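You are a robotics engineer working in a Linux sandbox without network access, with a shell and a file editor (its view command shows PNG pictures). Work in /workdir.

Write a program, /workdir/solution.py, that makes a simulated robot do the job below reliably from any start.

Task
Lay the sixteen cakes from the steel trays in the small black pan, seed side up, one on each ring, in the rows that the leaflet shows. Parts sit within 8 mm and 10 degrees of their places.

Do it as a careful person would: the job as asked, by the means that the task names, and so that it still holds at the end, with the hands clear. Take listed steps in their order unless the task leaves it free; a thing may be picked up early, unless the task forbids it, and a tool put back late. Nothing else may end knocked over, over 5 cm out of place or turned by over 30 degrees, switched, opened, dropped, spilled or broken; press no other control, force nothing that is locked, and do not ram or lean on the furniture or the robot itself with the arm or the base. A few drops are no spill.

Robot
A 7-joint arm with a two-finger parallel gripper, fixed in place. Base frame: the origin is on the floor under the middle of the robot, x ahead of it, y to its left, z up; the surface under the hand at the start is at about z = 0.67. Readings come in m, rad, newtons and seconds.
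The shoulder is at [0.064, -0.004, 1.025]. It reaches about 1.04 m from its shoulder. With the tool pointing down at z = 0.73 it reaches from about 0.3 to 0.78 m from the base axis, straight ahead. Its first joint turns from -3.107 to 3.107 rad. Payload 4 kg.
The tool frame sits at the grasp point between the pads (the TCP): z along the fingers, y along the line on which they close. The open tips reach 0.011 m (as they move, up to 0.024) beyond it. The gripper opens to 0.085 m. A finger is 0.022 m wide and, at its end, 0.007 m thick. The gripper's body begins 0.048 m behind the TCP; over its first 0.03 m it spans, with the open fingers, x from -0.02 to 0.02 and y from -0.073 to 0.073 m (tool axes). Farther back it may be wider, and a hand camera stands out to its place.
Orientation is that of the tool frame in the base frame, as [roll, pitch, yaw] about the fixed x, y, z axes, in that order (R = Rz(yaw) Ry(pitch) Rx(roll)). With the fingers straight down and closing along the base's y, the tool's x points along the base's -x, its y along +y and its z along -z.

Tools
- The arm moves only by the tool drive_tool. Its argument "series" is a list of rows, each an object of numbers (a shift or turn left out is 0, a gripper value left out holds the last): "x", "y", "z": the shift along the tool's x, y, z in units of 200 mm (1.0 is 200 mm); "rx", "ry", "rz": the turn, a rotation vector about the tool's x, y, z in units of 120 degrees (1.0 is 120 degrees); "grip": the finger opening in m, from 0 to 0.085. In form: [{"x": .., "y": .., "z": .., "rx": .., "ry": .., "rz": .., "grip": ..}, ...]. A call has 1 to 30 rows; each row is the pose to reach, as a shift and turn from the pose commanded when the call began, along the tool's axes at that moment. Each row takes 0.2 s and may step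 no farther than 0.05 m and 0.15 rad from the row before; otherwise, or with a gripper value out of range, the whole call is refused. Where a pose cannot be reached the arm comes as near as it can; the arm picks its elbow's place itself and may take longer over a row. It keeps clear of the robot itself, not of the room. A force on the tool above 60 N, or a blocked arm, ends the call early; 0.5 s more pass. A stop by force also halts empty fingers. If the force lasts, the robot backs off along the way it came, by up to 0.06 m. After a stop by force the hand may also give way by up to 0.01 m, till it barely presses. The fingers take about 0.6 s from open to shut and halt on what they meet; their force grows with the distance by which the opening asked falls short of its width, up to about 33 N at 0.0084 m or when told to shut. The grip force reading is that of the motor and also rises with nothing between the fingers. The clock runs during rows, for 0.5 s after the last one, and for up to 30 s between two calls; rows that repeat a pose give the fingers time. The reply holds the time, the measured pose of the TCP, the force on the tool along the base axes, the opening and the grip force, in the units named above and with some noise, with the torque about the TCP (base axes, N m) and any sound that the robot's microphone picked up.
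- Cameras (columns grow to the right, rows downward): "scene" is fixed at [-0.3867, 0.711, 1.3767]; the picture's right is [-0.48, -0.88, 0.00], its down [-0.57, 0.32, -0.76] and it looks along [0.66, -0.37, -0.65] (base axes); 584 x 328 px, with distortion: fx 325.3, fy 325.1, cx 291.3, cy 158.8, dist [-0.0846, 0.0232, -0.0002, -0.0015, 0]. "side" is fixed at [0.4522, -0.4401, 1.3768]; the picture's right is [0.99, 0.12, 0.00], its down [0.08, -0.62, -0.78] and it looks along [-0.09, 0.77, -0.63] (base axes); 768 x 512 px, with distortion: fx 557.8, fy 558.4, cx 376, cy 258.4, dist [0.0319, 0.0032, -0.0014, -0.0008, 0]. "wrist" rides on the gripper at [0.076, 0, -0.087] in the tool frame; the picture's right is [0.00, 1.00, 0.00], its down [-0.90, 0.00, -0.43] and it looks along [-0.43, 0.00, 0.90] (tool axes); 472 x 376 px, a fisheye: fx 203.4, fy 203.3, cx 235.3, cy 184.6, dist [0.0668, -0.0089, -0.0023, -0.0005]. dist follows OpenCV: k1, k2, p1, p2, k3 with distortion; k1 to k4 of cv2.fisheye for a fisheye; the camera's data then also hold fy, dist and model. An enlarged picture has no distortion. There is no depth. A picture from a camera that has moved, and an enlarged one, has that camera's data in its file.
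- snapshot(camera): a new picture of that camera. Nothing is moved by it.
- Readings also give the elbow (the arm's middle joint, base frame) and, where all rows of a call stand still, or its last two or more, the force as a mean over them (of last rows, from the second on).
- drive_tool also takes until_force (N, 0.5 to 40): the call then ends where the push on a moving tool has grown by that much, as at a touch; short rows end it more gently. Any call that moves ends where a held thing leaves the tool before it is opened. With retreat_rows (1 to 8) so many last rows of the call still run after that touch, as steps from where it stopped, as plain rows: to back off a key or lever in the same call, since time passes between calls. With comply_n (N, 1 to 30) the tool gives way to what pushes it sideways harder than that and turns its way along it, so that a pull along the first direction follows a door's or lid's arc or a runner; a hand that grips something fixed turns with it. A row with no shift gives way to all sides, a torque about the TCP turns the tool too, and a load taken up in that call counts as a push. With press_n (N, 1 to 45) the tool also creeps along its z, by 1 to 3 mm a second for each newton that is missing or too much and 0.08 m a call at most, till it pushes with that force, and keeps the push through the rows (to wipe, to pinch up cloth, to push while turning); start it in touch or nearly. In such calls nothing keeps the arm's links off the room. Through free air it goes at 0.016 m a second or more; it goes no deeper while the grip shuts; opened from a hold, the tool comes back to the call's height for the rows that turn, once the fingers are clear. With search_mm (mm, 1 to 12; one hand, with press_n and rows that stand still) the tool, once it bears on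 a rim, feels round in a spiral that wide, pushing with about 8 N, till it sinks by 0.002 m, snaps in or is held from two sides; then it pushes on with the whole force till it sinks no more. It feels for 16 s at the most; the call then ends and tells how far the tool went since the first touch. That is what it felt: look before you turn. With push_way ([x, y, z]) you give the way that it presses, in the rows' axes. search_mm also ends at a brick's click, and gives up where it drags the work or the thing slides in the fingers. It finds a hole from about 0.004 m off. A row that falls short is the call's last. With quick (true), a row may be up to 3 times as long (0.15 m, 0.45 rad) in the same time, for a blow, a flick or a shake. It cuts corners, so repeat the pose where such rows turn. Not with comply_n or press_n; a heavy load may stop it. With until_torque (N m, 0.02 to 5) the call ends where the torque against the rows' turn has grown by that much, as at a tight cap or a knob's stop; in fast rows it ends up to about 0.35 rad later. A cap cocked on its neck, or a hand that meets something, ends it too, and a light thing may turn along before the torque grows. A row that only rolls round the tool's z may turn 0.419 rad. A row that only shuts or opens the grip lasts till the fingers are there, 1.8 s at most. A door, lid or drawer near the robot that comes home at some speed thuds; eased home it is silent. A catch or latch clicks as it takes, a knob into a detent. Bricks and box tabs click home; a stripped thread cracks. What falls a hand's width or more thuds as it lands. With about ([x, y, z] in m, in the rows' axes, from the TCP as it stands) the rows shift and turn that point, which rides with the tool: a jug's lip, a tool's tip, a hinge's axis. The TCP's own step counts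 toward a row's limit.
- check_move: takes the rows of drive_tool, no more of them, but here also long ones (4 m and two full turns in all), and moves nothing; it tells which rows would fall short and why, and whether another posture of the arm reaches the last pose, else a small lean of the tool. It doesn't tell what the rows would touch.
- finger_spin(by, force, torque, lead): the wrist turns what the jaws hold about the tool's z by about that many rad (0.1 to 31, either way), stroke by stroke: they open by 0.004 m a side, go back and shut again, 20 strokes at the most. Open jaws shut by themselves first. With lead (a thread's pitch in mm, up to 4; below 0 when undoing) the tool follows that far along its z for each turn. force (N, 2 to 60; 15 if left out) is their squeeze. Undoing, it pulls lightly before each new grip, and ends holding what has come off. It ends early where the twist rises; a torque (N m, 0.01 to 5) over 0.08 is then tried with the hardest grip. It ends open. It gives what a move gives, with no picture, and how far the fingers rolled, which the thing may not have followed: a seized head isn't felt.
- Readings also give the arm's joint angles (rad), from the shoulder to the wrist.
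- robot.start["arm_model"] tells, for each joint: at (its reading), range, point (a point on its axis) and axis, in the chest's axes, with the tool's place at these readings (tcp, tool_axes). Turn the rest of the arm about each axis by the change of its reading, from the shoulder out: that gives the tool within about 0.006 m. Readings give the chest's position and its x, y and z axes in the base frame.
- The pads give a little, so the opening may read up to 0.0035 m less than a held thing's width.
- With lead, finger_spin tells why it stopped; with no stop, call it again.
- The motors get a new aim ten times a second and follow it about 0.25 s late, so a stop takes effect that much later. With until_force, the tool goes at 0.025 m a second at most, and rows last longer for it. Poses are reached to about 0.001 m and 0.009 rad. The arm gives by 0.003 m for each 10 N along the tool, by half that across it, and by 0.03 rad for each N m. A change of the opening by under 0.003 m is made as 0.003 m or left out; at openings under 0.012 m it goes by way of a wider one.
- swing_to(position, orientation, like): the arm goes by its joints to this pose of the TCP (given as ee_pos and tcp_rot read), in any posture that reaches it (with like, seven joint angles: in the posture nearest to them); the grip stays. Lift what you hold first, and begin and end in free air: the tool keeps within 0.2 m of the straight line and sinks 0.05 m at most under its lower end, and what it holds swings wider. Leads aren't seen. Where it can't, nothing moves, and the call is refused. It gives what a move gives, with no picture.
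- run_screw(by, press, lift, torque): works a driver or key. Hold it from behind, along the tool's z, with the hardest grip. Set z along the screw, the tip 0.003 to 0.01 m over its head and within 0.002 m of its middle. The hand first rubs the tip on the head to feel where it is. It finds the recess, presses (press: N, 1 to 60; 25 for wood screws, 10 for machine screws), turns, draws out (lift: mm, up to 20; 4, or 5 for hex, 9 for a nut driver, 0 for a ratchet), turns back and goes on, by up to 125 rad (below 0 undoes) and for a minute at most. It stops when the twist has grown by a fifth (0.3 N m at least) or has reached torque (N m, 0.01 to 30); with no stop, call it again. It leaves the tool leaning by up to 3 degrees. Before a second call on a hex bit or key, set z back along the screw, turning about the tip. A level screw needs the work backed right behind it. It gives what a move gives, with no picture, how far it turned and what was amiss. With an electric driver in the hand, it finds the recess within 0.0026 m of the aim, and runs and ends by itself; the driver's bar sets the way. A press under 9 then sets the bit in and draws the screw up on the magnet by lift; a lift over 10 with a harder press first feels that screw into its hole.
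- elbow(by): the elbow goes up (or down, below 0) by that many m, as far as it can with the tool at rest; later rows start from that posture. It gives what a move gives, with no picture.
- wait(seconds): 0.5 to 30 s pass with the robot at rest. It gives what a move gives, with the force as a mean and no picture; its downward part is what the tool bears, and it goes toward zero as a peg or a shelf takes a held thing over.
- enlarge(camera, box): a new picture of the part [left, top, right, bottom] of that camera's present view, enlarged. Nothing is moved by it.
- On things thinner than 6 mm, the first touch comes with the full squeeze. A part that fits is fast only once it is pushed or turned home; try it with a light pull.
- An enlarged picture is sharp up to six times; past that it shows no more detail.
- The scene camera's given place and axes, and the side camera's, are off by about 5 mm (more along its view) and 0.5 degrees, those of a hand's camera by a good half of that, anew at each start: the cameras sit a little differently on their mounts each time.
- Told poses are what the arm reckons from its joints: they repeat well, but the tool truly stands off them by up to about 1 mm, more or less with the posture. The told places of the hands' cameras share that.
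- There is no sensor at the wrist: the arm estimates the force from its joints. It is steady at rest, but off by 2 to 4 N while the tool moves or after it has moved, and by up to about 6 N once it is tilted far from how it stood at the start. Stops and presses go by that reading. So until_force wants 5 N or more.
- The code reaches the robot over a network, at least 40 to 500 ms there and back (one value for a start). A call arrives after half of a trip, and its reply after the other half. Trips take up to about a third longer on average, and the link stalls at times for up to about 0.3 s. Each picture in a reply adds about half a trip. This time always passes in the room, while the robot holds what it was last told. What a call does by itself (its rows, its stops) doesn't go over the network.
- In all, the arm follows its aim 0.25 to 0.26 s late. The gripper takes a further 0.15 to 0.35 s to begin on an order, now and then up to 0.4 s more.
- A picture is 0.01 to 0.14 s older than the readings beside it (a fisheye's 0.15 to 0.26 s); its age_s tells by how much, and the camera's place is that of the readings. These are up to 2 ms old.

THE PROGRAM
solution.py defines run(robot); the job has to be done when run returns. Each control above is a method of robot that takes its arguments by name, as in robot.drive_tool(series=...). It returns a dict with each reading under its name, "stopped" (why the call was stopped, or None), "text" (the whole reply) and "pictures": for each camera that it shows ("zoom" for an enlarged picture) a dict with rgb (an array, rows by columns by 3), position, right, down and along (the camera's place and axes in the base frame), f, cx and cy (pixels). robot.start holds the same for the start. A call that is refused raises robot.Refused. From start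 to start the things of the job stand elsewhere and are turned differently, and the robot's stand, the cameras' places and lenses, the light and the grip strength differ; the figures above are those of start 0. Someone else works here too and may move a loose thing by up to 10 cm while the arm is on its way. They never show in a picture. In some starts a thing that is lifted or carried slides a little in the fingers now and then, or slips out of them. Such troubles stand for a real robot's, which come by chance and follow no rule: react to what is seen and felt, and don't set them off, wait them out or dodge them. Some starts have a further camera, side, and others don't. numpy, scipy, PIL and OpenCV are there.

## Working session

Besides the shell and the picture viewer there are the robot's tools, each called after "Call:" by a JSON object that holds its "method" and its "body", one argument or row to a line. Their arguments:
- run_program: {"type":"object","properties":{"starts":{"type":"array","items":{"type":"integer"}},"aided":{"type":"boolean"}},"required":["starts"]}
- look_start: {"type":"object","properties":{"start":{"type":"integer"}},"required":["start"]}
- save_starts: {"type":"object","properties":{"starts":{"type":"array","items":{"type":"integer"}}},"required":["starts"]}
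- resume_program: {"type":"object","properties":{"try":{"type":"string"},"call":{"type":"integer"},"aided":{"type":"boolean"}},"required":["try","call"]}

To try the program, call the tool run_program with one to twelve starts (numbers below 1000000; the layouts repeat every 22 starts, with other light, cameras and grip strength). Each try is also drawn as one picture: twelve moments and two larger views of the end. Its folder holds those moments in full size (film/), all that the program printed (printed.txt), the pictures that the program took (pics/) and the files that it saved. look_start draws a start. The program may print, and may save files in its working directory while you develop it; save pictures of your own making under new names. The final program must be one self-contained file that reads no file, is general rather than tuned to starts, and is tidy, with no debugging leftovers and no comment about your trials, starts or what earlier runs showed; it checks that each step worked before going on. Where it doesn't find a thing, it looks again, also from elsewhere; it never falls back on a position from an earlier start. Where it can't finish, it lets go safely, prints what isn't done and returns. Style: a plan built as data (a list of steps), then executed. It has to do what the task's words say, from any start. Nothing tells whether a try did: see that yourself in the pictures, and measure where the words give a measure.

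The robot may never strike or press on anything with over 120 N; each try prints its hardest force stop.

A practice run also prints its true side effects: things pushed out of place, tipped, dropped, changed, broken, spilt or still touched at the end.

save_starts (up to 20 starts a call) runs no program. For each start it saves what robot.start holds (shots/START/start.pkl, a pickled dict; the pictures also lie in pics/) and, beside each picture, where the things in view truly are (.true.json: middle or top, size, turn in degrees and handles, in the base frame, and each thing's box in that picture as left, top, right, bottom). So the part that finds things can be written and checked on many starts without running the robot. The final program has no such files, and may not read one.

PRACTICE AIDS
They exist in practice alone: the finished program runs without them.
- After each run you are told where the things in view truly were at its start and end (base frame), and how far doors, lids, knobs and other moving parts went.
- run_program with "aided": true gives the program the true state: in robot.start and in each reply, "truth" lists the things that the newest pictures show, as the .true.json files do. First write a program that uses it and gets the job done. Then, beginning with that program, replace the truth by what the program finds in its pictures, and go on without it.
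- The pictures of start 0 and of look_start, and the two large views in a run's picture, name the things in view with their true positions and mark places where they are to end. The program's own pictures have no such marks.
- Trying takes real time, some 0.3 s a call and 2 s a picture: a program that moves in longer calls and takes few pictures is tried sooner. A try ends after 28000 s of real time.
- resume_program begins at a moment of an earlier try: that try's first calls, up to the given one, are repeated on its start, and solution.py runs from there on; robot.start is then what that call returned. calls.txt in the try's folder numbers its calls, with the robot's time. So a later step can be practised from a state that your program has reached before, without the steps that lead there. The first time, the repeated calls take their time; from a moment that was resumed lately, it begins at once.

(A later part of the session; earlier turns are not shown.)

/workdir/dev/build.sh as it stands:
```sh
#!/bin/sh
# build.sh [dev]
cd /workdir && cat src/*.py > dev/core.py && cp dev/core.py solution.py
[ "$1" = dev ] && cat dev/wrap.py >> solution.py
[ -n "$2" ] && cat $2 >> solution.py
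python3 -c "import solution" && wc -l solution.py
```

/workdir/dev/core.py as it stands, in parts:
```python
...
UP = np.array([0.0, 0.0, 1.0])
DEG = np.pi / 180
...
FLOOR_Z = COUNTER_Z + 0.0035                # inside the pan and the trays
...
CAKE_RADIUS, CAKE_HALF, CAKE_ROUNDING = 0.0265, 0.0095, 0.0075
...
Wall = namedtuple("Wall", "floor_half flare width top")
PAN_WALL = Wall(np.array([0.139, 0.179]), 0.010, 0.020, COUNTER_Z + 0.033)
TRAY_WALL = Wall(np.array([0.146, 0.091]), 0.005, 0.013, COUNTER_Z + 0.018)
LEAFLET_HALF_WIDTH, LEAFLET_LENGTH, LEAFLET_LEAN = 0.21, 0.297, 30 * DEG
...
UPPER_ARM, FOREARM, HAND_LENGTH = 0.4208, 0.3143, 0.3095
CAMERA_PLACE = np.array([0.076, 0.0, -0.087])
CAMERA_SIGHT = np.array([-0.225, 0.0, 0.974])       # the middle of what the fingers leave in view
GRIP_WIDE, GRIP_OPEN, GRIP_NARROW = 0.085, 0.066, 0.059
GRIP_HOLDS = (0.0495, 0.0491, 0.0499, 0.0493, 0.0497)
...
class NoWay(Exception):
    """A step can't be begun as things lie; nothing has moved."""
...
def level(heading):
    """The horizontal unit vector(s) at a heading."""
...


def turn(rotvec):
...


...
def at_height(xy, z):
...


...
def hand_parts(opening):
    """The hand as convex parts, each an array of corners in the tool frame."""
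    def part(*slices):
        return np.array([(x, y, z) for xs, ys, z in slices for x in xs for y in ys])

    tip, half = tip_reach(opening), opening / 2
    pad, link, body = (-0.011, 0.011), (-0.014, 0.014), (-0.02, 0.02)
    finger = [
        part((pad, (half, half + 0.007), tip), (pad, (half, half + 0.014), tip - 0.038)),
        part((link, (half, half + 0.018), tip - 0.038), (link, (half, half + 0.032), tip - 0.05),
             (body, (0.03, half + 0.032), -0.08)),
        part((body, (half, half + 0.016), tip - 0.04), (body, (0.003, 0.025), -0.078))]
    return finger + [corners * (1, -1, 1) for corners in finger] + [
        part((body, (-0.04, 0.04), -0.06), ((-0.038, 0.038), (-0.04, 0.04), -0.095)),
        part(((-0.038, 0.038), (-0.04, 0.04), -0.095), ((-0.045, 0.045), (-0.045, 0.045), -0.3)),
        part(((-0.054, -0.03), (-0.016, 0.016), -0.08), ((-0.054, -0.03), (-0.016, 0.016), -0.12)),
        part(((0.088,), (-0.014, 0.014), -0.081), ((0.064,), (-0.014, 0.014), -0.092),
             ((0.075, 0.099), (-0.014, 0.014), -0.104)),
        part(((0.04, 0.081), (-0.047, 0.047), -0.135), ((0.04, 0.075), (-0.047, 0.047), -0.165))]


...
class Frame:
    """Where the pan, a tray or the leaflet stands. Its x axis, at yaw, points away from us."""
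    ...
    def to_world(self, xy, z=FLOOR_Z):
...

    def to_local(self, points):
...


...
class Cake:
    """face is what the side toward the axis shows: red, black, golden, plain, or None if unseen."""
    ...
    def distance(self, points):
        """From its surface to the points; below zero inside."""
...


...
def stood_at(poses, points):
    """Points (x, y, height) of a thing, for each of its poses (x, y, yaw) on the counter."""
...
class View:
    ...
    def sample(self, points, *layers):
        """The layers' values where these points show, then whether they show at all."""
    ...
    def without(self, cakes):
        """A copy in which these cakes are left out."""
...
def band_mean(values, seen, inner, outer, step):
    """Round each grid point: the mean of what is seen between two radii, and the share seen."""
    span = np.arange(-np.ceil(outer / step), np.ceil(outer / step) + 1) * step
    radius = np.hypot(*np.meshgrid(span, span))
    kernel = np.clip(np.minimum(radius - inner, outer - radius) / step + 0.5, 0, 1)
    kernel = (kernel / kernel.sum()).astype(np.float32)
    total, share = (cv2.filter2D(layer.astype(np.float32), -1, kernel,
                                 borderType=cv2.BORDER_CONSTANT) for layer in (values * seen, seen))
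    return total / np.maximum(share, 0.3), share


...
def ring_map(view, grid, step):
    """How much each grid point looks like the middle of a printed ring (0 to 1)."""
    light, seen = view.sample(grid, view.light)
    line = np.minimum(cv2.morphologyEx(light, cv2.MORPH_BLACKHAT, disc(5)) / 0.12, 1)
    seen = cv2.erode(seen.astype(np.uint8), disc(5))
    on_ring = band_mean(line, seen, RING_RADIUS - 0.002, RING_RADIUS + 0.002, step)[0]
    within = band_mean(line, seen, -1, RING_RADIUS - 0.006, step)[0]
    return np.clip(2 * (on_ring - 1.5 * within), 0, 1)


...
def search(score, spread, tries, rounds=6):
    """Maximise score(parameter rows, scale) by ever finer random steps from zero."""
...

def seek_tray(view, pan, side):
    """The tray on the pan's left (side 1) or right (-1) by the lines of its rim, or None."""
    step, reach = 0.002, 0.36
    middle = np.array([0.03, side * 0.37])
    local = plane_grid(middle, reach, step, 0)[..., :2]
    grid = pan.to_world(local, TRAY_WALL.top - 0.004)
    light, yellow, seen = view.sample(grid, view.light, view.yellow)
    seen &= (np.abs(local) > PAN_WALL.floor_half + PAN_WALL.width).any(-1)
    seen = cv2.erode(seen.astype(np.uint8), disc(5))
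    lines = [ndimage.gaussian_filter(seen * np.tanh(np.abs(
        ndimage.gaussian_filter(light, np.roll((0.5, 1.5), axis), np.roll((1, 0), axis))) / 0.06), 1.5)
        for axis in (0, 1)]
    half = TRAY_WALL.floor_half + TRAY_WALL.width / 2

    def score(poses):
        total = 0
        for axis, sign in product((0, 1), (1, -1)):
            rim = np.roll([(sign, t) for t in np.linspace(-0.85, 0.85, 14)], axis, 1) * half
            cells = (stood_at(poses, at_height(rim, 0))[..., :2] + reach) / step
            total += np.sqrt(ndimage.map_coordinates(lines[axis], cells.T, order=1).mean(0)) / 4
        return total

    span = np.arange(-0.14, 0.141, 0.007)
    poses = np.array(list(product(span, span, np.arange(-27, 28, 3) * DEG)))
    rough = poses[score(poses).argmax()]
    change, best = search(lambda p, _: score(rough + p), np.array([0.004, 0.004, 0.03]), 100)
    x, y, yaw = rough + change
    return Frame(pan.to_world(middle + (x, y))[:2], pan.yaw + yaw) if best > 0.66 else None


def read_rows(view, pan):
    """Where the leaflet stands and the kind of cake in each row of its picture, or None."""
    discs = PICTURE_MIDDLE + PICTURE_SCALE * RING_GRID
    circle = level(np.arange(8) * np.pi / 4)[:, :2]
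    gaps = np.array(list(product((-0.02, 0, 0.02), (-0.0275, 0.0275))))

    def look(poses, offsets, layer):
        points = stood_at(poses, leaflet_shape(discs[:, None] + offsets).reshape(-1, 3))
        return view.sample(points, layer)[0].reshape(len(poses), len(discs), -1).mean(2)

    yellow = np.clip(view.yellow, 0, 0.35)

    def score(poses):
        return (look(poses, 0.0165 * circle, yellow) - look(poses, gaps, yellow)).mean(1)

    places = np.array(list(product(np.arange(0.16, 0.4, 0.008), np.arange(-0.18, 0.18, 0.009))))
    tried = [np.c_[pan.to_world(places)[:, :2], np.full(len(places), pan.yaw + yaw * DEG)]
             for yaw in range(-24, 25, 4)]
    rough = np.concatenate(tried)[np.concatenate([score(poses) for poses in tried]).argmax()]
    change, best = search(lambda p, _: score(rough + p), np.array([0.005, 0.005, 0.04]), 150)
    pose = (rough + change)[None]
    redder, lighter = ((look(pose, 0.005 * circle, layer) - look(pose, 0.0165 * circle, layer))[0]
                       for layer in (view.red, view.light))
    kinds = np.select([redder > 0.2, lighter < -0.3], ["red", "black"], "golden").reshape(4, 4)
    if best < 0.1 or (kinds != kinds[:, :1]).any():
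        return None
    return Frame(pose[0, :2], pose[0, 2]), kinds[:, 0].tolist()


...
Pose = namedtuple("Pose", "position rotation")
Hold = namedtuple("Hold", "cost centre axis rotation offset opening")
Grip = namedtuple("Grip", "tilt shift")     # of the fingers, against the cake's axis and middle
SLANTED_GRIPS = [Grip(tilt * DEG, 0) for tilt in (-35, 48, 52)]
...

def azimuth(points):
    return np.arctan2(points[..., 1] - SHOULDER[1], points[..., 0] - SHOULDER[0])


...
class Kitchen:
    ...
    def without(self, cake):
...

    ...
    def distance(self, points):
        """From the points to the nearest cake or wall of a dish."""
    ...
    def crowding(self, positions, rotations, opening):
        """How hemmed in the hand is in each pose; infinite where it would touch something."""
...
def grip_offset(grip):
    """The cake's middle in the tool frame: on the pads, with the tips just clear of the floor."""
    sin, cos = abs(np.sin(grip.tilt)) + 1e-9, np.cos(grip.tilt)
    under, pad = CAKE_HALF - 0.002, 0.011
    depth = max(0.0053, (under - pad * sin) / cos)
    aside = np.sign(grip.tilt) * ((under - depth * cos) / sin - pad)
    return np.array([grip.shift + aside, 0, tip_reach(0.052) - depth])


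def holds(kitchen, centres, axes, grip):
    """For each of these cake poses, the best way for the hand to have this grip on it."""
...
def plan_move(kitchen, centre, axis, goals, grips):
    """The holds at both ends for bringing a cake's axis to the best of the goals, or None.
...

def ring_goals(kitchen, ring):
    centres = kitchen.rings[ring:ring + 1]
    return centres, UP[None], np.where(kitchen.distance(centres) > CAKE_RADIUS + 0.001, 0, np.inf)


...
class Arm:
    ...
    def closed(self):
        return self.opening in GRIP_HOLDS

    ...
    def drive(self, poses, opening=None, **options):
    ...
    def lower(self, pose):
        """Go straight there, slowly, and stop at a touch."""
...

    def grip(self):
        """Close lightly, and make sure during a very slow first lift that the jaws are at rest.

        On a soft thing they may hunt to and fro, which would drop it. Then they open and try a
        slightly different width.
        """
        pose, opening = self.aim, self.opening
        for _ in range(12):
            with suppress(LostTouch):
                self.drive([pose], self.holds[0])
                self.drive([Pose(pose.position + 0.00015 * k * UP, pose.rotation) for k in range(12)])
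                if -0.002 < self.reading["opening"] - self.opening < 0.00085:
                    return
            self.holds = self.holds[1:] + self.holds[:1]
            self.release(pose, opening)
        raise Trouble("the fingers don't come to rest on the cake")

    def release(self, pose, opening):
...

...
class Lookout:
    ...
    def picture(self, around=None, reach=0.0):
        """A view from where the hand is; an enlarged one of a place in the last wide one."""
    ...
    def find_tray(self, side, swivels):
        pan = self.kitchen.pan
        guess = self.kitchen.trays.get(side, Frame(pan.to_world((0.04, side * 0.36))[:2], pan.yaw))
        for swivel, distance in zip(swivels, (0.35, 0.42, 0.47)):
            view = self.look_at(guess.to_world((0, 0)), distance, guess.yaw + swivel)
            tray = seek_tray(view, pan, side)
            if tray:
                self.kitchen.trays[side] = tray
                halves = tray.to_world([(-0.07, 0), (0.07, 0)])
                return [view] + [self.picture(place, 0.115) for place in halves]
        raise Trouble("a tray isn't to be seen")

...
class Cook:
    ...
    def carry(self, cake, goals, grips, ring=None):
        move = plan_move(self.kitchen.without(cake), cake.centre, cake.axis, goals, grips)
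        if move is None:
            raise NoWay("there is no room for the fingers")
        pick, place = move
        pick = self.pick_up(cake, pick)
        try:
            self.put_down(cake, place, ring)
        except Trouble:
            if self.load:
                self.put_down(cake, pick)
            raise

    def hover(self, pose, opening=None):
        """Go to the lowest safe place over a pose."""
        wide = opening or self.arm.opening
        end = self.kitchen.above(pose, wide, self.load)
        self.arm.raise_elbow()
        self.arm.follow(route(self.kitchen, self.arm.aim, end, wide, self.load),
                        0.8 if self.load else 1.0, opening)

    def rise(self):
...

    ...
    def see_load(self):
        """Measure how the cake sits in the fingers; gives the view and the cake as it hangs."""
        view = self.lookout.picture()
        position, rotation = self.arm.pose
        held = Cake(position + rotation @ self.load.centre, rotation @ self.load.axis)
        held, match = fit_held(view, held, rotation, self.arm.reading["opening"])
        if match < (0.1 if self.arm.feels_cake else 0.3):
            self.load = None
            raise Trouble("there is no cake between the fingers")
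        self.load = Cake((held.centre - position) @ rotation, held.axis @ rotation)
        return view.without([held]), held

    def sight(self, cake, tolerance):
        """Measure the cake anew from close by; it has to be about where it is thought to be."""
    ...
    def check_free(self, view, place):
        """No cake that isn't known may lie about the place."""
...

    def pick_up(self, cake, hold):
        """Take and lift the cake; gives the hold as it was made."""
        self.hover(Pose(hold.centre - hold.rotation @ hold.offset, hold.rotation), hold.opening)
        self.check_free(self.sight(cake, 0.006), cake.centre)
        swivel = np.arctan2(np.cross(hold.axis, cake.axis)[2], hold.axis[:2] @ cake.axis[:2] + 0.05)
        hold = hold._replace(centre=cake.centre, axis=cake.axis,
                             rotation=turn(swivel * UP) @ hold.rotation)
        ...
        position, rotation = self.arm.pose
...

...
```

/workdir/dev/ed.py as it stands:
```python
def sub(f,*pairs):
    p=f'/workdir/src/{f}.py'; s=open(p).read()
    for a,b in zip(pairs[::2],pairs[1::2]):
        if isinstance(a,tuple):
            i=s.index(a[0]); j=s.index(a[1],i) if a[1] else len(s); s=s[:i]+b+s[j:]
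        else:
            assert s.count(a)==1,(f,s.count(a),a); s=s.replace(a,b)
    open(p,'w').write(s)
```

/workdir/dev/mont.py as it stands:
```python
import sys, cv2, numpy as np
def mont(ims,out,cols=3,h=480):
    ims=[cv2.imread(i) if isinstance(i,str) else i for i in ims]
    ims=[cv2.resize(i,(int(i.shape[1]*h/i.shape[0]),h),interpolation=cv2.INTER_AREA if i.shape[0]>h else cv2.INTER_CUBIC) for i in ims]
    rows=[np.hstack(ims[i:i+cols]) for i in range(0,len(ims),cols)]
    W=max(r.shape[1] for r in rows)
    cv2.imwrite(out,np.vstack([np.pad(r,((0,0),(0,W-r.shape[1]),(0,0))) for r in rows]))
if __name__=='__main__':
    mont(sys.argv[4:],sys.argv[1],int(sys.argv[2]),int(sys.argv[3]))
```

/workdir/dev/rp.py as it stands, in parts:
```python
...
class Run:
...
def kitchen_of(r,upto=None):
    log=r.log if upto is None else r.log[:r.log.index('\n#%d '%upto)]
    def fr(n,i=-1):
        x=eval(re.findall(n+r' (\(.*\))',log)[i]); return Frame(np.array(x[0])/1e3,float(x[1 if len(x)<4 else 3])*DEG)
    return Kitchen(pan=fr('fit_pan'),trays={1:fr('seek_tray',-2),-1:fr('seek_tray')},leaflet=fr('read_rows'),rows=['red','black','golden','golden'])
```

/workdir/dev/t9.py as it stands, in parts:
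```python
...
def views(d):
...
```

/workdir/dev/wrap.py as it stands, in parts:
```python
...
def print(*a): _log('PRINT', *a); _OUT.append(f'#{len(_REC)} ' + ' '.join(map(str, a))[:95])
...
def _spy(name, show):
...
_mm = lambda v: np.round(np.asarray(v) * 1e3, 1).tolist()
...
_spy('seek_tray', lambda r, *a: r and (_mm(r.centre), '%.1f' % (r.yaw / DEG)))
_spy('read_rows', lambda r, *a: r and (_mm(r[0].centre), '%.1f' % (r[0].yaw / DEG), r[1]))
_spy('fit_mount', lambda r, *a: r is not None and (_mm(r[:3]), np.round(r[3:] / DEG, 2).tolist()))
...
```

```bash
cd /workdir/dev; python3 - <<'E'
from ed import sub
sub('a_head','Wall(np.array([0.146, 0.091]), 0.005, 0.013,','Wall(np.array([0.148, 0.0925]), 0.004, 0.011,')
sub('d_dish','''def seek_tray(''','''def rectangle(half):
    """Points along the sides of a rectangle: the two across x, then the two across y."""
    along = np.linspace(-0.85, 0.85, 14)
    return np.array([np.roll([(sign, t) for t in along], axis, 1) * half
                     for axis, sign in product((0, 1), (1, -1))])


def seek_tray(''',
('    half = TRAY_WALL.floor_half + TRAY_WALL.width / 2','        return total'),'''
    def score(poses):
        total = 0
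        for k, rim in enumerate(rectangle(TRAY_WALL.floor_half + TRAY_WALL.width / 2)):
            cells = (stood_at(poses, at_height(rim, 0))[..., :2] + reach) / step
            total += np.sqrt(ndimage.map_coordinates(lines[k // 2], cells.T, order=1).mean(0)) / 4
''','light, yellow, seen = view.sample(grid, view.light, view.yellow)','light, seen = view.sample(grid, view.light)',
'''def read_rows(''','''def fit_tray(views, tray):
    """The tray's pose, refined: its wall shows as a band of sharp lines between smooth surfaces."""
    rim = TRAY_WALL.top - 0.001
    lines = [(-0.008, FLOOR_Z, -0.7), (0, FLOOR_Z, 1), (0.004, rim, 1), (0.009, rim, 1), (0.015, rim, -1)]
    points = np.concatenate([at_height(rectangle(TRAY_WALL.floor_half + out), z).reshape(-1, 3)
                             for out, z, _ in lines])
    weights = np.repeat([weight for *_, weight in lines], len(points) // len(lines))
    edges = [np.tanh(ndimage.gaussian_gradient_magnitude(view.light, 1) / 0.04) for view in views]
    start = np.append(tray.centre, tray.yaw)

    def score(changes, _):
        edge, seen = np.moveaxis([view.sample(stood_at(start + changes, points), layer)
                                  for view, layer in zip(views, edges)], 1, 0)
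        return ((edge - 0.5) * seen).sum(0) / np.maximum(seen.sum(0), 1) @ weights

    x, y, yaw = start + search(score, np.array([0.005, 0.005, 0.015]), 800)[0]
    return Frame(np.array([x, y]), yaw)


def read_rows(''')
sub('g_look','''                self.kitchen.trays[side] = tray
                halves = tray.to_world([(-0.07, 0), (0.07, 0)])
                return [view] + [self.picture(place, 0.115) for place in halves]
''','''                halves = [self.picture(tray.to_world((x, 0)), 0.115) for x in (-0.07, 0.07)]
                self.kitchen.trays[side] = fit_tray(halves, tray)
                return [view] + halves
''')
s=open('wrap.py').read().replace("_spy('read_rows'","_spy('fit_tray', lambda r, v, t: (_mm(r.centre), '%.1f' % (r.yaw / DEG), _mm(r.centre - t.centre)))\n_spy('read_rows'"); open('wrap.py','w').write(s)
s=open('rp.py').read().replace("trays={1:fr('seek_tray',-2),-1:fr('seek_tray')}","trays={1:fr(w,-2),-1:fr(w)}").replace("    def fr(n,i=-1):","    w='fit_tray' if 'fit_tray' in log else 'seek_tray'\n    def fr(n,i=-1):"); open('rp.py','w').write(s)
E
./build.sh; python3 - <<'E'
from t9 import *
for d in D:
    V=views(d); d['s']=seek_tray(V[0],d['pan'],d['side']); d['f']=fit_tray(V[1:],d['s'])
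for side in(1,-1):
    E=np.array([[*d['ref'].to_local(d['f'].centre)*1e3,(d['f'].yaw-d['ref'].yaw)/DEG] for d in D if d['side']==side]); print(side,len(E),np.percentile(E,[0,10,50,90,100],axis=0).T)
print([d['f'].to_local(np.array([.731,-.063])).round(4).tolist() for d in D if d['run']=='018_start30' and d['side']<0])
E
```

```text
1489 solution.py
1 51 [[-1.639 -0.863 -0.075  1.128  2.078]
 [-1.711 -1.515 -0.859  0.032  0.505]
 [-1.356 -1.268 -1.016 -0.653 -0.406]]
-1 51 [[-1.214 -1.063 -0.385  0.414  0.934]
 [-6.717 -6.177 -1.386  0.024  3.653]
 [-1.288 -0.03   0.183  0.438  0.66 ]]
[[-0.1225, -0.067], [-0.1216, -0.0718], [-0.1207, -0.067], [-0.1214, -0.0673], [-0.1204, -0.0673]]
```

```bash
cd /workdir/dev; cat > t11.py <<'E'
from t9 import *
def fit(views,tray,lines,sig,sc):
    points = np.concatenate([at_height(rectangle(TRAY_WALL.floor_half + out), z).reshape(-1, 3) for out, z, _ in lines])
    weights = np.repeat([weight for *_, weight in lines], len(points) // len(lines))
    edges = [np.tanh(ndimage.gaussian_gradient_magnitude(view.light, sig) / sc) for view in views]
    start = np.append(tray.centre, tray.yaw)
    def score(changes, _):
        edge, seen = np.moveaxis([view.sample(stood_at(start + changes, points), layer) for view, layer in zip(views, edges)], 1, 0)
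        return ((edge - 0.5) * seen).sum(0) / np.maximum(seen.sum(0), 1) @ weights
    x, y, yaw = start + search(score, np.array([0.005, 0.005, 0.015]), 500)[0]
    return Frame(np.array([x, y]), yaw)
F=FLOOR_Z;R=.687
var=[([(-.008,F,-.7),(0,F,1),(.004,R,1),(.009,R,1),(.015,R,-1)],1,.04),
([(-.007,F,-1),(-.004,F,-1),(0,F,1),(.002,.68,1),(.004,R,1),(.0065,R,1),(.009,R,1),(.013,R,-1),(.016,R,-1)],1,.04),
([(-.004,F,-1),(0,F,1),(.002,.68,1),(.004,R,1),(.009,R,1),(.013,R,-1)],1,.025),
([(0,F,1),(.002,.68,1),(.004,R,1),(.0065,R,1),(.009,R,1)],1,.025)]
E=[]
for d in D:
    V=views(d); E.append([[*d['ref'].to_local(f.centre)*1e3,(f.yaw-d['ref'].yaw)/DEG+(1 if d['side']>0 else -.2)] for v in var for f in [fit(V[1:],d['fit'],*v)]])
E=np.array(E)
for i in range(len(var)): print(np.percentile(E[:,i],[0,5,50,95,100],axis=0).T.round(1).tolist())
E
python3 t11.py
```

```text
[[-1.7, -1.1, -0.2, 1.2, 2.0], [-6.8, -6.3, -1.0, 0.3, 3.5], [-1.5, -0.3, -0.0, 0.4, 0.6]]
[[-1.4, -1.2, -0.5, 0.9, 1.9], [-3.6, -2.0, -0.4, 2.3, 3.7], [-1.1, -0.5, -0.1, 0.3, 0.4]]
[[-6.9, -2.2, -0.4, 7.6, 10.5], [-2.7, -1.4, -0.2, 1.8, 3.6], [-1.6, -0.7, -0.1, 0.4, 0.6]]
[[-1.5, -1.2, -0.5, 0.9, 1.8], [-4.0, -3.0, -0.6, 3.4, 4.4], [-0.6, -0.4, -0.0, 0.4, 0.8]]
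```

```bash
cd /workdir/dev; python3 - <<'E'
from ed import sub
sub('d_dish',('    lines = [(-0.008','    edges = [np.tanh'),'''    sharp = [(0, FLOOR_Z), (0.002, (FLOOR_Z + rim) / 2), (0.004, rim), (0.0065, rim), (0.009, rim)]
    smooth = [(-0.007, FLOOR_Z), (-0.004, FLOOR_Z), (0.013, rim), (0.016, rim)]
    lines = [at_height(rectangle(TRAY_WALL.floor_half + out), z) for out, z in sharp + smooth]
    points = np.reshape(lines, (-1, 3))
    weights = np.repeat([1] * len(sharp) + [-1] * len(smooth), len(points) // len(lines))
''')
sub('e_plan','''

def azimuth''','''PINCHES = [Grip(tilt * DEG, side * shift) for shift in (0.007, 0.013, 0.016, 0.019)
           for tilt in (0, 20) for side in (1, -1)]


def azimuth''','''def ring_goals''','''def plan_slide(kitchen, cake):
    """A hold on a hemmed-in cake's free side, and the shift that gives it more room; or None."""
    shifts = 0.025 * level(np.arange(0, 360, 15) * DEG)
    gains = kitchen.distance(cake.centre + shifts) - max(kitchen.distance(cake.centre), CAKE_RADIUS)
    shift = shifts[gains.argmax()]
    least, slide = np.inf, None
    for grip in PINCHES if gains.max() > 0.005 else []:
        hold = holds(kitchen, cake.centre[None], cake.axis[None], grip)[0]
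        cost = hold.cost + 2 * abs(grip.tilt) + 250 * abs(grip.shift)
        if cost < least and np.isfinite(kitchen.crowding(
                hold.pose.position[None] + shift, hold.rotation[None], GRIP_NARROW)[0]):
            least, slide = cost, (hold, shift)
    return slide


def ring_goals''','''Hold = namedtuple("Hold", "cost centre axis rotation offset opening")
''','','''def azimuth(points):''','''class Hold(namedtuple("Hold", "cost centre axis rotation offset opening")):
    """The hand on a cake. offset is the cake's middle in the tool frame."""

    @property
    def pose(self):
        return Pose(self.centre - self.rotation @ self.offset, self.rotation)


def azimuth(points):''')
sub('f_arm','return self.opening in GRIP_HOLDS','return self.opening < 2 * CAKE_RADIUS','def grip(self):','def grip(self, narrower=0.0):','self.drive([pose], self.holds[0])','self.drive([pose], self.holds[0] - narrower)')
sub('h_job','''        move = plan_move(self.kitchen.without(cake), cake.centre, cake.axis, goals, grips)
        if move is None:
''','''        others = self.kitchen.without(cake)
        move = plan_move(others, cake.centre, cake.axis, goals, grips)
        if move is None and cake.flat and others.distance(cake.centre) < CAKE_RADIUS + 0.012:
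            self.slide_free(cake)
            move = plan_move(others, cake.centre, cake.axis, goals, grips)
        if move is None:
''','''    def hover(self''','''    def slide_free(self, cake):
        """Pinch a cake by its free side and slide it out of its corner."""
        slide = plan_slide(self.kitchen.without(cake), cake)
        if slide is None:
            raise NoWay("the cake is hemmed in")
        hold, shift = slide
        self.reach(cake, hold)
        pinched_at = max(abs(hold.offset[0]) - PAD_HALF, 0)
        self.arm.grip(narrower=pinched_at ** 2 / CAKE_RADIUS)
        with suppress(LostTouch):
            self.arm.lower(Pose(self.arm.aim.position + shift, self.arm.aim.rotation))
        cake.centre = at_height(self.arm.aim.position + hold.rotation @ hold.offset, cake.centre[2])
        self.arm.release(self.arm.aim, GRIP_NARROW)
        self.rise()
        self.sight(cake, 0.012)

    def hover(self''',
('    def pick_up','        position, rotation = self.arm.pose\n        self.arm.grip()'),'''    def reach(self, cake, hold):
        """Bring the open fingers round the cake where it is now seen; gives the hold as made."""
        self.hover(hold.pose, hold.opening)
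        self.check_free(self.sight(cake, 0.006), cake.centre)
        swivel = np.arctan2(np.cross(hold.axis, cake.axis)[2], hold.axis[:2] @ cake.axis[:2] + 0.05)
        hold = hold._replace(centre=cake.centre, axis=cake.axis,
                             rotation=turn(swivel * UP) @ hold.rotation)
        self.arm.lower(hold.pose)
        return hold

    def pick_up(self, cake, hold):
        hold = self.reach(cake, hold)
''')
sub('e_plan','under, pad = CAKE_HALF - 0.002, 0.011','under = CAKE_HALF - 0.002','(under - pad * sin)','(under - PAD_HALF * sin)','/ sin - pad)','/ sin - PAD_HALF)')
sub('a_head','CAMERA_PLACE =','PAD_HALF = 0.011\nCAMERA_PLACE =','pad, link, body = (-0.011, 0.011),','pad, link, body = (-PAD_HALF, PAD_HALF),')
E
./build.sh; python3 - <<'E'
from rp import *
r=Run('018_start30'); k=kitchen_of(r)
for name,d,w,o in[('pan',k.pan,PAN_WALL,.003),('L',k.trays[1],TRAY_WALL,.001),('R',k.trays[-1],TRAY_WALL,.001),('R+3',k.trays[-1],TRAY_WALL,.004),('R-5',k.trays[-1],TRAY_WALL,-.004)]:
    out=[]
    for s in product((1,-1),(1,-1)):
        c=Cake(d.to_world(s*(w.floor_half+o-CAKE_RADIUS),.683),UP); p=plan_slide(k,c); out.append(p and ('%.1f'%p[0].cost,(p[0].offset*1e3).round().tolist(),p[0].opening))
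    print(name,out)
E
grep -h -A3 "resting_cakes" ../runs/017_start{19,6,2}/log.txt | grep resting_cakes | awk '{s=""; for(i=2;i<NF;i++){split($i,a,":"); if(i>14||NF<17) s=s" "$i}; print NF-2, s}' | cut -c1-150; grep -h cakes_near ../runs/017_start{19,6,2}/log.txt | cut -c1-150
```

```text
1539 solution.py
pan [('5.0', [-23.0, 0.0, 16.0], 0.066), ('6.7', [19.0, 0.0, 14.0], 0.059), ('6.7', [-19.0, 0.0, 14.0], 0.059), ('4.3', [-23.0, 0.0, 16.0], 0.066)]
L [('3.3', [19.0, 0.0, 14.0], 0.066), ('3.2', [19.0, 0.0, 14.0], 0.066), ('3.4', [-19.0, 0.0, 14.0], 0.066), ('3.6', [-19.0, 0.0, 14.0], 0.066)]
R [None, None, ('2.4', [-19.0, 0.0, 14.0], 0.066), ('2.9', [-19.0, 0.0, 14.0], 0.066)]
R+3 [None, None, ('4.9', [-19.0, 0.0, 14.0], 0.066), ('4.4', [-23.0, 0.0, 16.0], 0.066)]
R-5 [None, None, ('0.8', [-16.0, 0.0, 14.0], 0.066), ('1.3', [-16.0, 0.0, 14.0], 0.066)]
17  691,-86:0.67 203,-555:0.62 263,-506:0.60 231,-307:0.33
18  356,-232:0.58 462,-219:0.57 555,-312:0.48 233,-307:0.35 399,-421:0.29
19  297,-289:0.49 403,-280:0.48 357,-234:0.41 600,-211:0.32 399,-421:0.30 563,-174:0.28
26  390,-156:0.32 406,-96:0.32 251,-286:0.32 265,-309:0.32 502,-361:0.31 415,-393:0.31 331,-305:0.30 325,-213:0.30 597,-263:0.30 471,-67:0.29 464,-406
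18  90,735:0.72 148,685:0.72 666,186:0.72 351,231:0.29 317,270:0.29
19  442,495:0.73 324,614:0.73 -1,636:0.70 481,391:0.33 403,343:0.31 452,360:0.30
22  277,568:0.72 324,614:0.72 383,555:0.72 161,452:0.44 448,358:0.34 374,229:0.34 481,391:0.33 284,601:0.31 316,270:0.31
33  477,337:0.38 134,497:0.36 441,357:0.36 395,309:0.35 383,265:0.35 146,469:0.34 265,343:0.34 386,342:0.31 148,423:0.31 181,389:0.31 190,416:0.31 264
19  630,148:0.75 94,592:0.75 196,584:0.71 443,159:0.35 224,390:0.32 473,274:0.30
20  359,392:0.75 143,589:0.74 511,425:0.74 549,318:0.36 446,157:0.35 199,415:0.28 384,261:0.28
37  406,203:0.35 340,365:0.33 306,468:0.33 282,364:0.32 376,542:0.32 332,308:0.32 359,250:0.32 642,167:0.31 418,359:0.31 622,186:0.30 282,493:0.30 295
22  406,441:0.74 511,426:0.74 345,499:0.73 550,318:0.35 520,289:0.34 317,493:0.32 421,146:0.30 434,202:0.28 478,246:0.28
    cakes_near [([297.6, -290.8, 683.0], [0.0, 0.0, 1.0])] 9.8s
    cakes_near [([475.1, -113.0, 683.0], [0.0, 0.0, 1.0])] 8.6s
    cakes_near [([462.0, -219.5, 683.0], [0.0, 0.0, 1.0]), ([416.3, -173.4, 683.0], [0.0, 0.0, 1.0])] 10.2s
    cakes_near [([403.3, -279.0, 683.0], [0.0, 0.0, 1.0]), ([356.7, -232.7, 683.0], [0.0, 0.0, 1.0])] 8.0s
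    cakes_near [([184.3, 474.4, 683.0], [0.0, 0.0, 1.0])] 9.6s
    cakes_near [([570.6, 365.9, 683.0], [0.0, 0.0, 1.0]), ([524.3, 319.8, 683.0], [0.0, 0.0, 1.0])] 14.9s
```

```bash
cd /workdir && ls -la src dev runs | head -120 && wc -l src/*.py
```

```text
dev:
total 186616
drwxr-xr-x 3 agent agent      4096 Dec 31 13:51 .
drwxr-xr-x 9 agent agent      4096 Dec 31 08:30 ..
-rw-r--r-- 1 agent agent      2083 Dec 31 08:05 base.py
-rwxr-xr-x 1 agent agent       235 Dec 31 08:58 build.sh
-rw-r--r-- 1 agent agent      1210 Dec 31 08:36 cal.pkl
-rw-r--r-- 1 agent agent      1243 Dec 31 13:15 ck.py
-rw-r--r-- 1 agent agent     73266 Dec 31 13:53 core.py
-rw-r--r-- 1 agent agent       626 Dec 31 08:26 d1.py
-rw-r--r-- 1 agent agent       278 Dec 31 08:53 d10.py
-rw-r--r-- 1 agent agent      2222 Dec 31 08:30 d2.py
-rw-r--r-- 1 agent agent      2046 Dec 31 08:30 d3.py
-rw-r--r-- 1 agent agent      1715 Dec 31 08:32 d4.py
-rw-r--r-- 1 agent agent      1725 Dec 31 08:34 d5.py
-rw-r--r-- 1 agent agent      2808 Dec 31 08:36 d6.py
-rw-r--r-- 1 agent agent       726 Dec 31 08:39 d7.py
-rw-r--r-- 1 agent agent      1762 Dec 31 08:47 d8.py
-rw-r--r-- 1 agent agent      1045 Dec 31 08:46 d9.py
-rw-r--r-- 1 agent agent      1525 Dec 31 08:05 e1.py
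-rw-r--r-- 1 agent agent      1098 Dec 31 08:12 e2.py
-rw-r--r-- 1 agent agent      1876 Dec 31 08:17 e3.py
-rw-r--r-- 1 agent agent      2908 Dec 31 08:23 e4.py
-rw-r--r-- 1 agent agent       333 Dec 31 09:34 ed.py
-rw-r--r-- 1 agent agent      1310 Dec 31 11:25 ex.py
-rw-r--r-- 1 agent agent      1825 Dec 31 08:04 geo.py
-rw-r--r-- 1 agent agent      1195 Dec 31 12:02 gp.py
-rw-r--r-- 1 agent agent       967 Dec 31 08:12 hand.py
-rwxr-xr-x 1 agent agent       178 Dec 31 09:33 lg.sh
-rw-r--r-- 1 agent agent       549 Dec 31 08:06 mont.py
-rw-r--r-- 1 agent agent      1165 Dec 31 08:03 overview.py
-rw-r--r-- 1 agent agent      2455 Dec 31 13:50 rp.py
drwxr-xr-x 2 agent agent      4096 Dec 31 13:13 src_017
-rw-r--r-- 1 agent agent      1008 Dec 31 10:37 sv.py
-rw-r--r-- 1 agent agent      1458 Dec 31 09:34 t1.py
-rw-r--r-- 1 agent agent      1334 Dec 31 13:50 t10.py
-rw-r--r-- 1 agent agent      1407 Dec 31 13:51 t11.py
-rw-r--r-- 1 agent agent       302 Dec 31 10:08 t2.py
-rw-r--r-- 1 agent agent      1114 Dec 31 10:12 t3.py
-rw-r--r-- 1 agent agent       778 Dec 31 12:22 t4.py
-rw-r--r-- 1 agent agent       802 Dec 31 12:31 t5.py
-rw-r--r-- 1 agent agent       800 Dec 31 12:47 t6.py
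-rw-r--r-- 1 agent agent      1183 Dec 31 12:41 t7.py
-rw-r--r-- 1 agent agent      1306 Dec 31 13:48 t8.py
-rw-r--r-- 1 agent agent       826 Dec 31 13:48 t9.py
-rw-r--r-- 1 agent agent 190811309 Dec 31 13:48 trays.pkl
-rw-r--r-- 1 agent agent      1162 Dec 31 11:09 wd.py
-rw-r--r-- 1 agent agent      3665 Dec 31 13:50 wrap.py
-rw-r--r-- 1 agent agent      1331 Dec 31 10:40 x1.py
-rw-r--r-- 1 agent agent      1388 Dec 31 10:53 x2.py
-rw-r--r-- 1 agent agent      1788 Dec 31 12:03 x3.py
-rw-r--r-- 1 agent agent      1265 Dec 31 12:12 x4.py
-rw-r--r-- 1 agent agent      2517 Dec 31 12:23 x5.py
-rw-r--r-- 1 agent agent      2141 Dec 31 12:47 x6.py

runs:
total 164
drwxr-xr-x 41 agent agent 4096 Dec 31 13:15 .
drwxr-xr-x  9 agent agent 4096 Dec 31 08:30 ..
drwxr-xr-x  3 agent agent 4096 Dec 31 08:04 003_start19
drwxr-xr-x  4 agent agent 4096 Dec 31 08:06 004_start0
drwxr-xr-x  4 agent agent 4096 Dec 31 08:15 005_start0
drwxr-xr-x  4 agent agent 4096 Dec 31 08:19 006_start0
drwxr-xr-x  4 agent agent 4096 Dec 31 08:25 007_start0
drwxr-xr-x  4 agent agent 4096 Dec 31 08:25 007_start11
drwxr-xr-x  4 agent agent 4096 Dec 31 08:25 007_start19
drwxr-xr-x  4 agent agent 4096 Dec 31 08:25 007_start3
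drwxr-xr-x  4 agent agent 4096 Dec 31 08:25 007_start43
drwxr-xr-x  4 agent agent 4096 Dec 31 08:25 007_start49
drwxr-xr-x  4 agent agent 4096 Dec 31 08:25 007_start58
drwxr-xr-x  4 agent agent 4096 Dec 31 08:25 007_start76
drwxr-xr-x  4 agent agent 4096 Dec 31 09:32 008_start3
drwxr-xr-x  4 agent agent 4096 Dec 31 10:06 009_start19
drwxr-xr-x  4 agent agent 4096 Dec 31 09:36 009_start3
drwxr-xr-x  4 agent agent 4096 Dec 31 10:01 009_start58
drwxr-xr-x  4 agent agent 4096 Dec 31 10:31 010_start19
drwxr-xr-x  4 agent agent 4096 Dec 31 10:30 010_start58
drwxr-xr-x  4 agent agent 4096 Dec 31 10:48 011_start3
drwxr-xr-x  4 agent agent 4096 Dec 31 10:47 011_start58
drwxr-xr-x  4 agent agent 4096 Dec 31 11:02 012_start3
drwxr-xr-x  4 agent agent 4096 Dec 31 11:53 013_start1
drwxr-xr-x  4 agent agent 4096 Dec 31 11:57 013_start19
drwxr-xr-x  4 agent agent 4096 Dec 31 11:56 013_start2
drwxr-xr-x  4 agent agent 4096 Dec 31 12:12 014_start19
drwxr-xr-x  4 agent agent 4096 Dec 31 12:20 015_start19
drwxr-xr-x  4 agent agent 4096 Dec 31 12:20 015_start2
drwxr-xr-x  4 agent agent 4096 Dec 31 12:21 015_start3
drwxr-xr-x  4 agent agent 4096 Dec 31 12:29 016_start19
drwxr-xr-x  4 agent agent 4096 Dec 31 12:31 016_start36
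drwxr-xr-x  4 agent agent 4096 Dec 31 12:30 016_start5
drwxr-xr-x  4 agent agent 4096 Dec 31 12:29 016_start52
drwxr-xr-x  4 agent agent 4096 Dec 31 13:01 017_start19
drwxr-xr-x  4 agent agent 4096 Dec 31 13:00 017_start2
drwxr-xr-x  4 agent agent 4096 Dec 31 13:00 017_start6
drwxr-xr-x  4 agent agent 4096 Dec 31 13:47 018_start30
drwxr-xr-x  4 agent agent 4096 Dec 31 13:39 018_start41
drwxr-xr-x  4 agent agent 4096 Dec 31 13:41 018_start53
drwxr-xr-x  4 agent agent 4096 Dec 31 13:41 018_start7

src:
total 92
drwxr-xr-x 2 agent agent  4096 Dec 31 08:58 .
drwxr-xr-x 9 agent agent  4096 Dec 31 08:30 ..
-rw-r--r-- 1 agent agent  7422 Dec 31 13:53 a_head.py
-rw-r--r-- 1 agent agent  7168 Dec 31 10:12 b_view.py
-rw-r--r-- 1 agent agent 10336 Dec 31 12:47 c_cake.py
-rw-r--r-- 1 agent agent  9670 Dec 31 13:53 d_dish.py
-rw-r--r-- 1 agent agent 14337 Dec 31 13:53 e_plan.py
-rw-r--r-- 1 agent agent  5650 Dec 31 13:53 f_arm.py
-rw-r--r-- 1 agent agent  7871 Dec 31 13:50 g_look.py
-rw-r--r-- 1 agent agent 10812 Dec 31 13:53 h_job.py
  192 src/a_head.py
  145 src/b_view.py
  214 src/c_cake.py
  186 src/d_dish.py
  282 src/e_plan.py
  125 src/f_arm.py
  156 src/g_look.py
  239 src/h_job.py
 1539 total
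```

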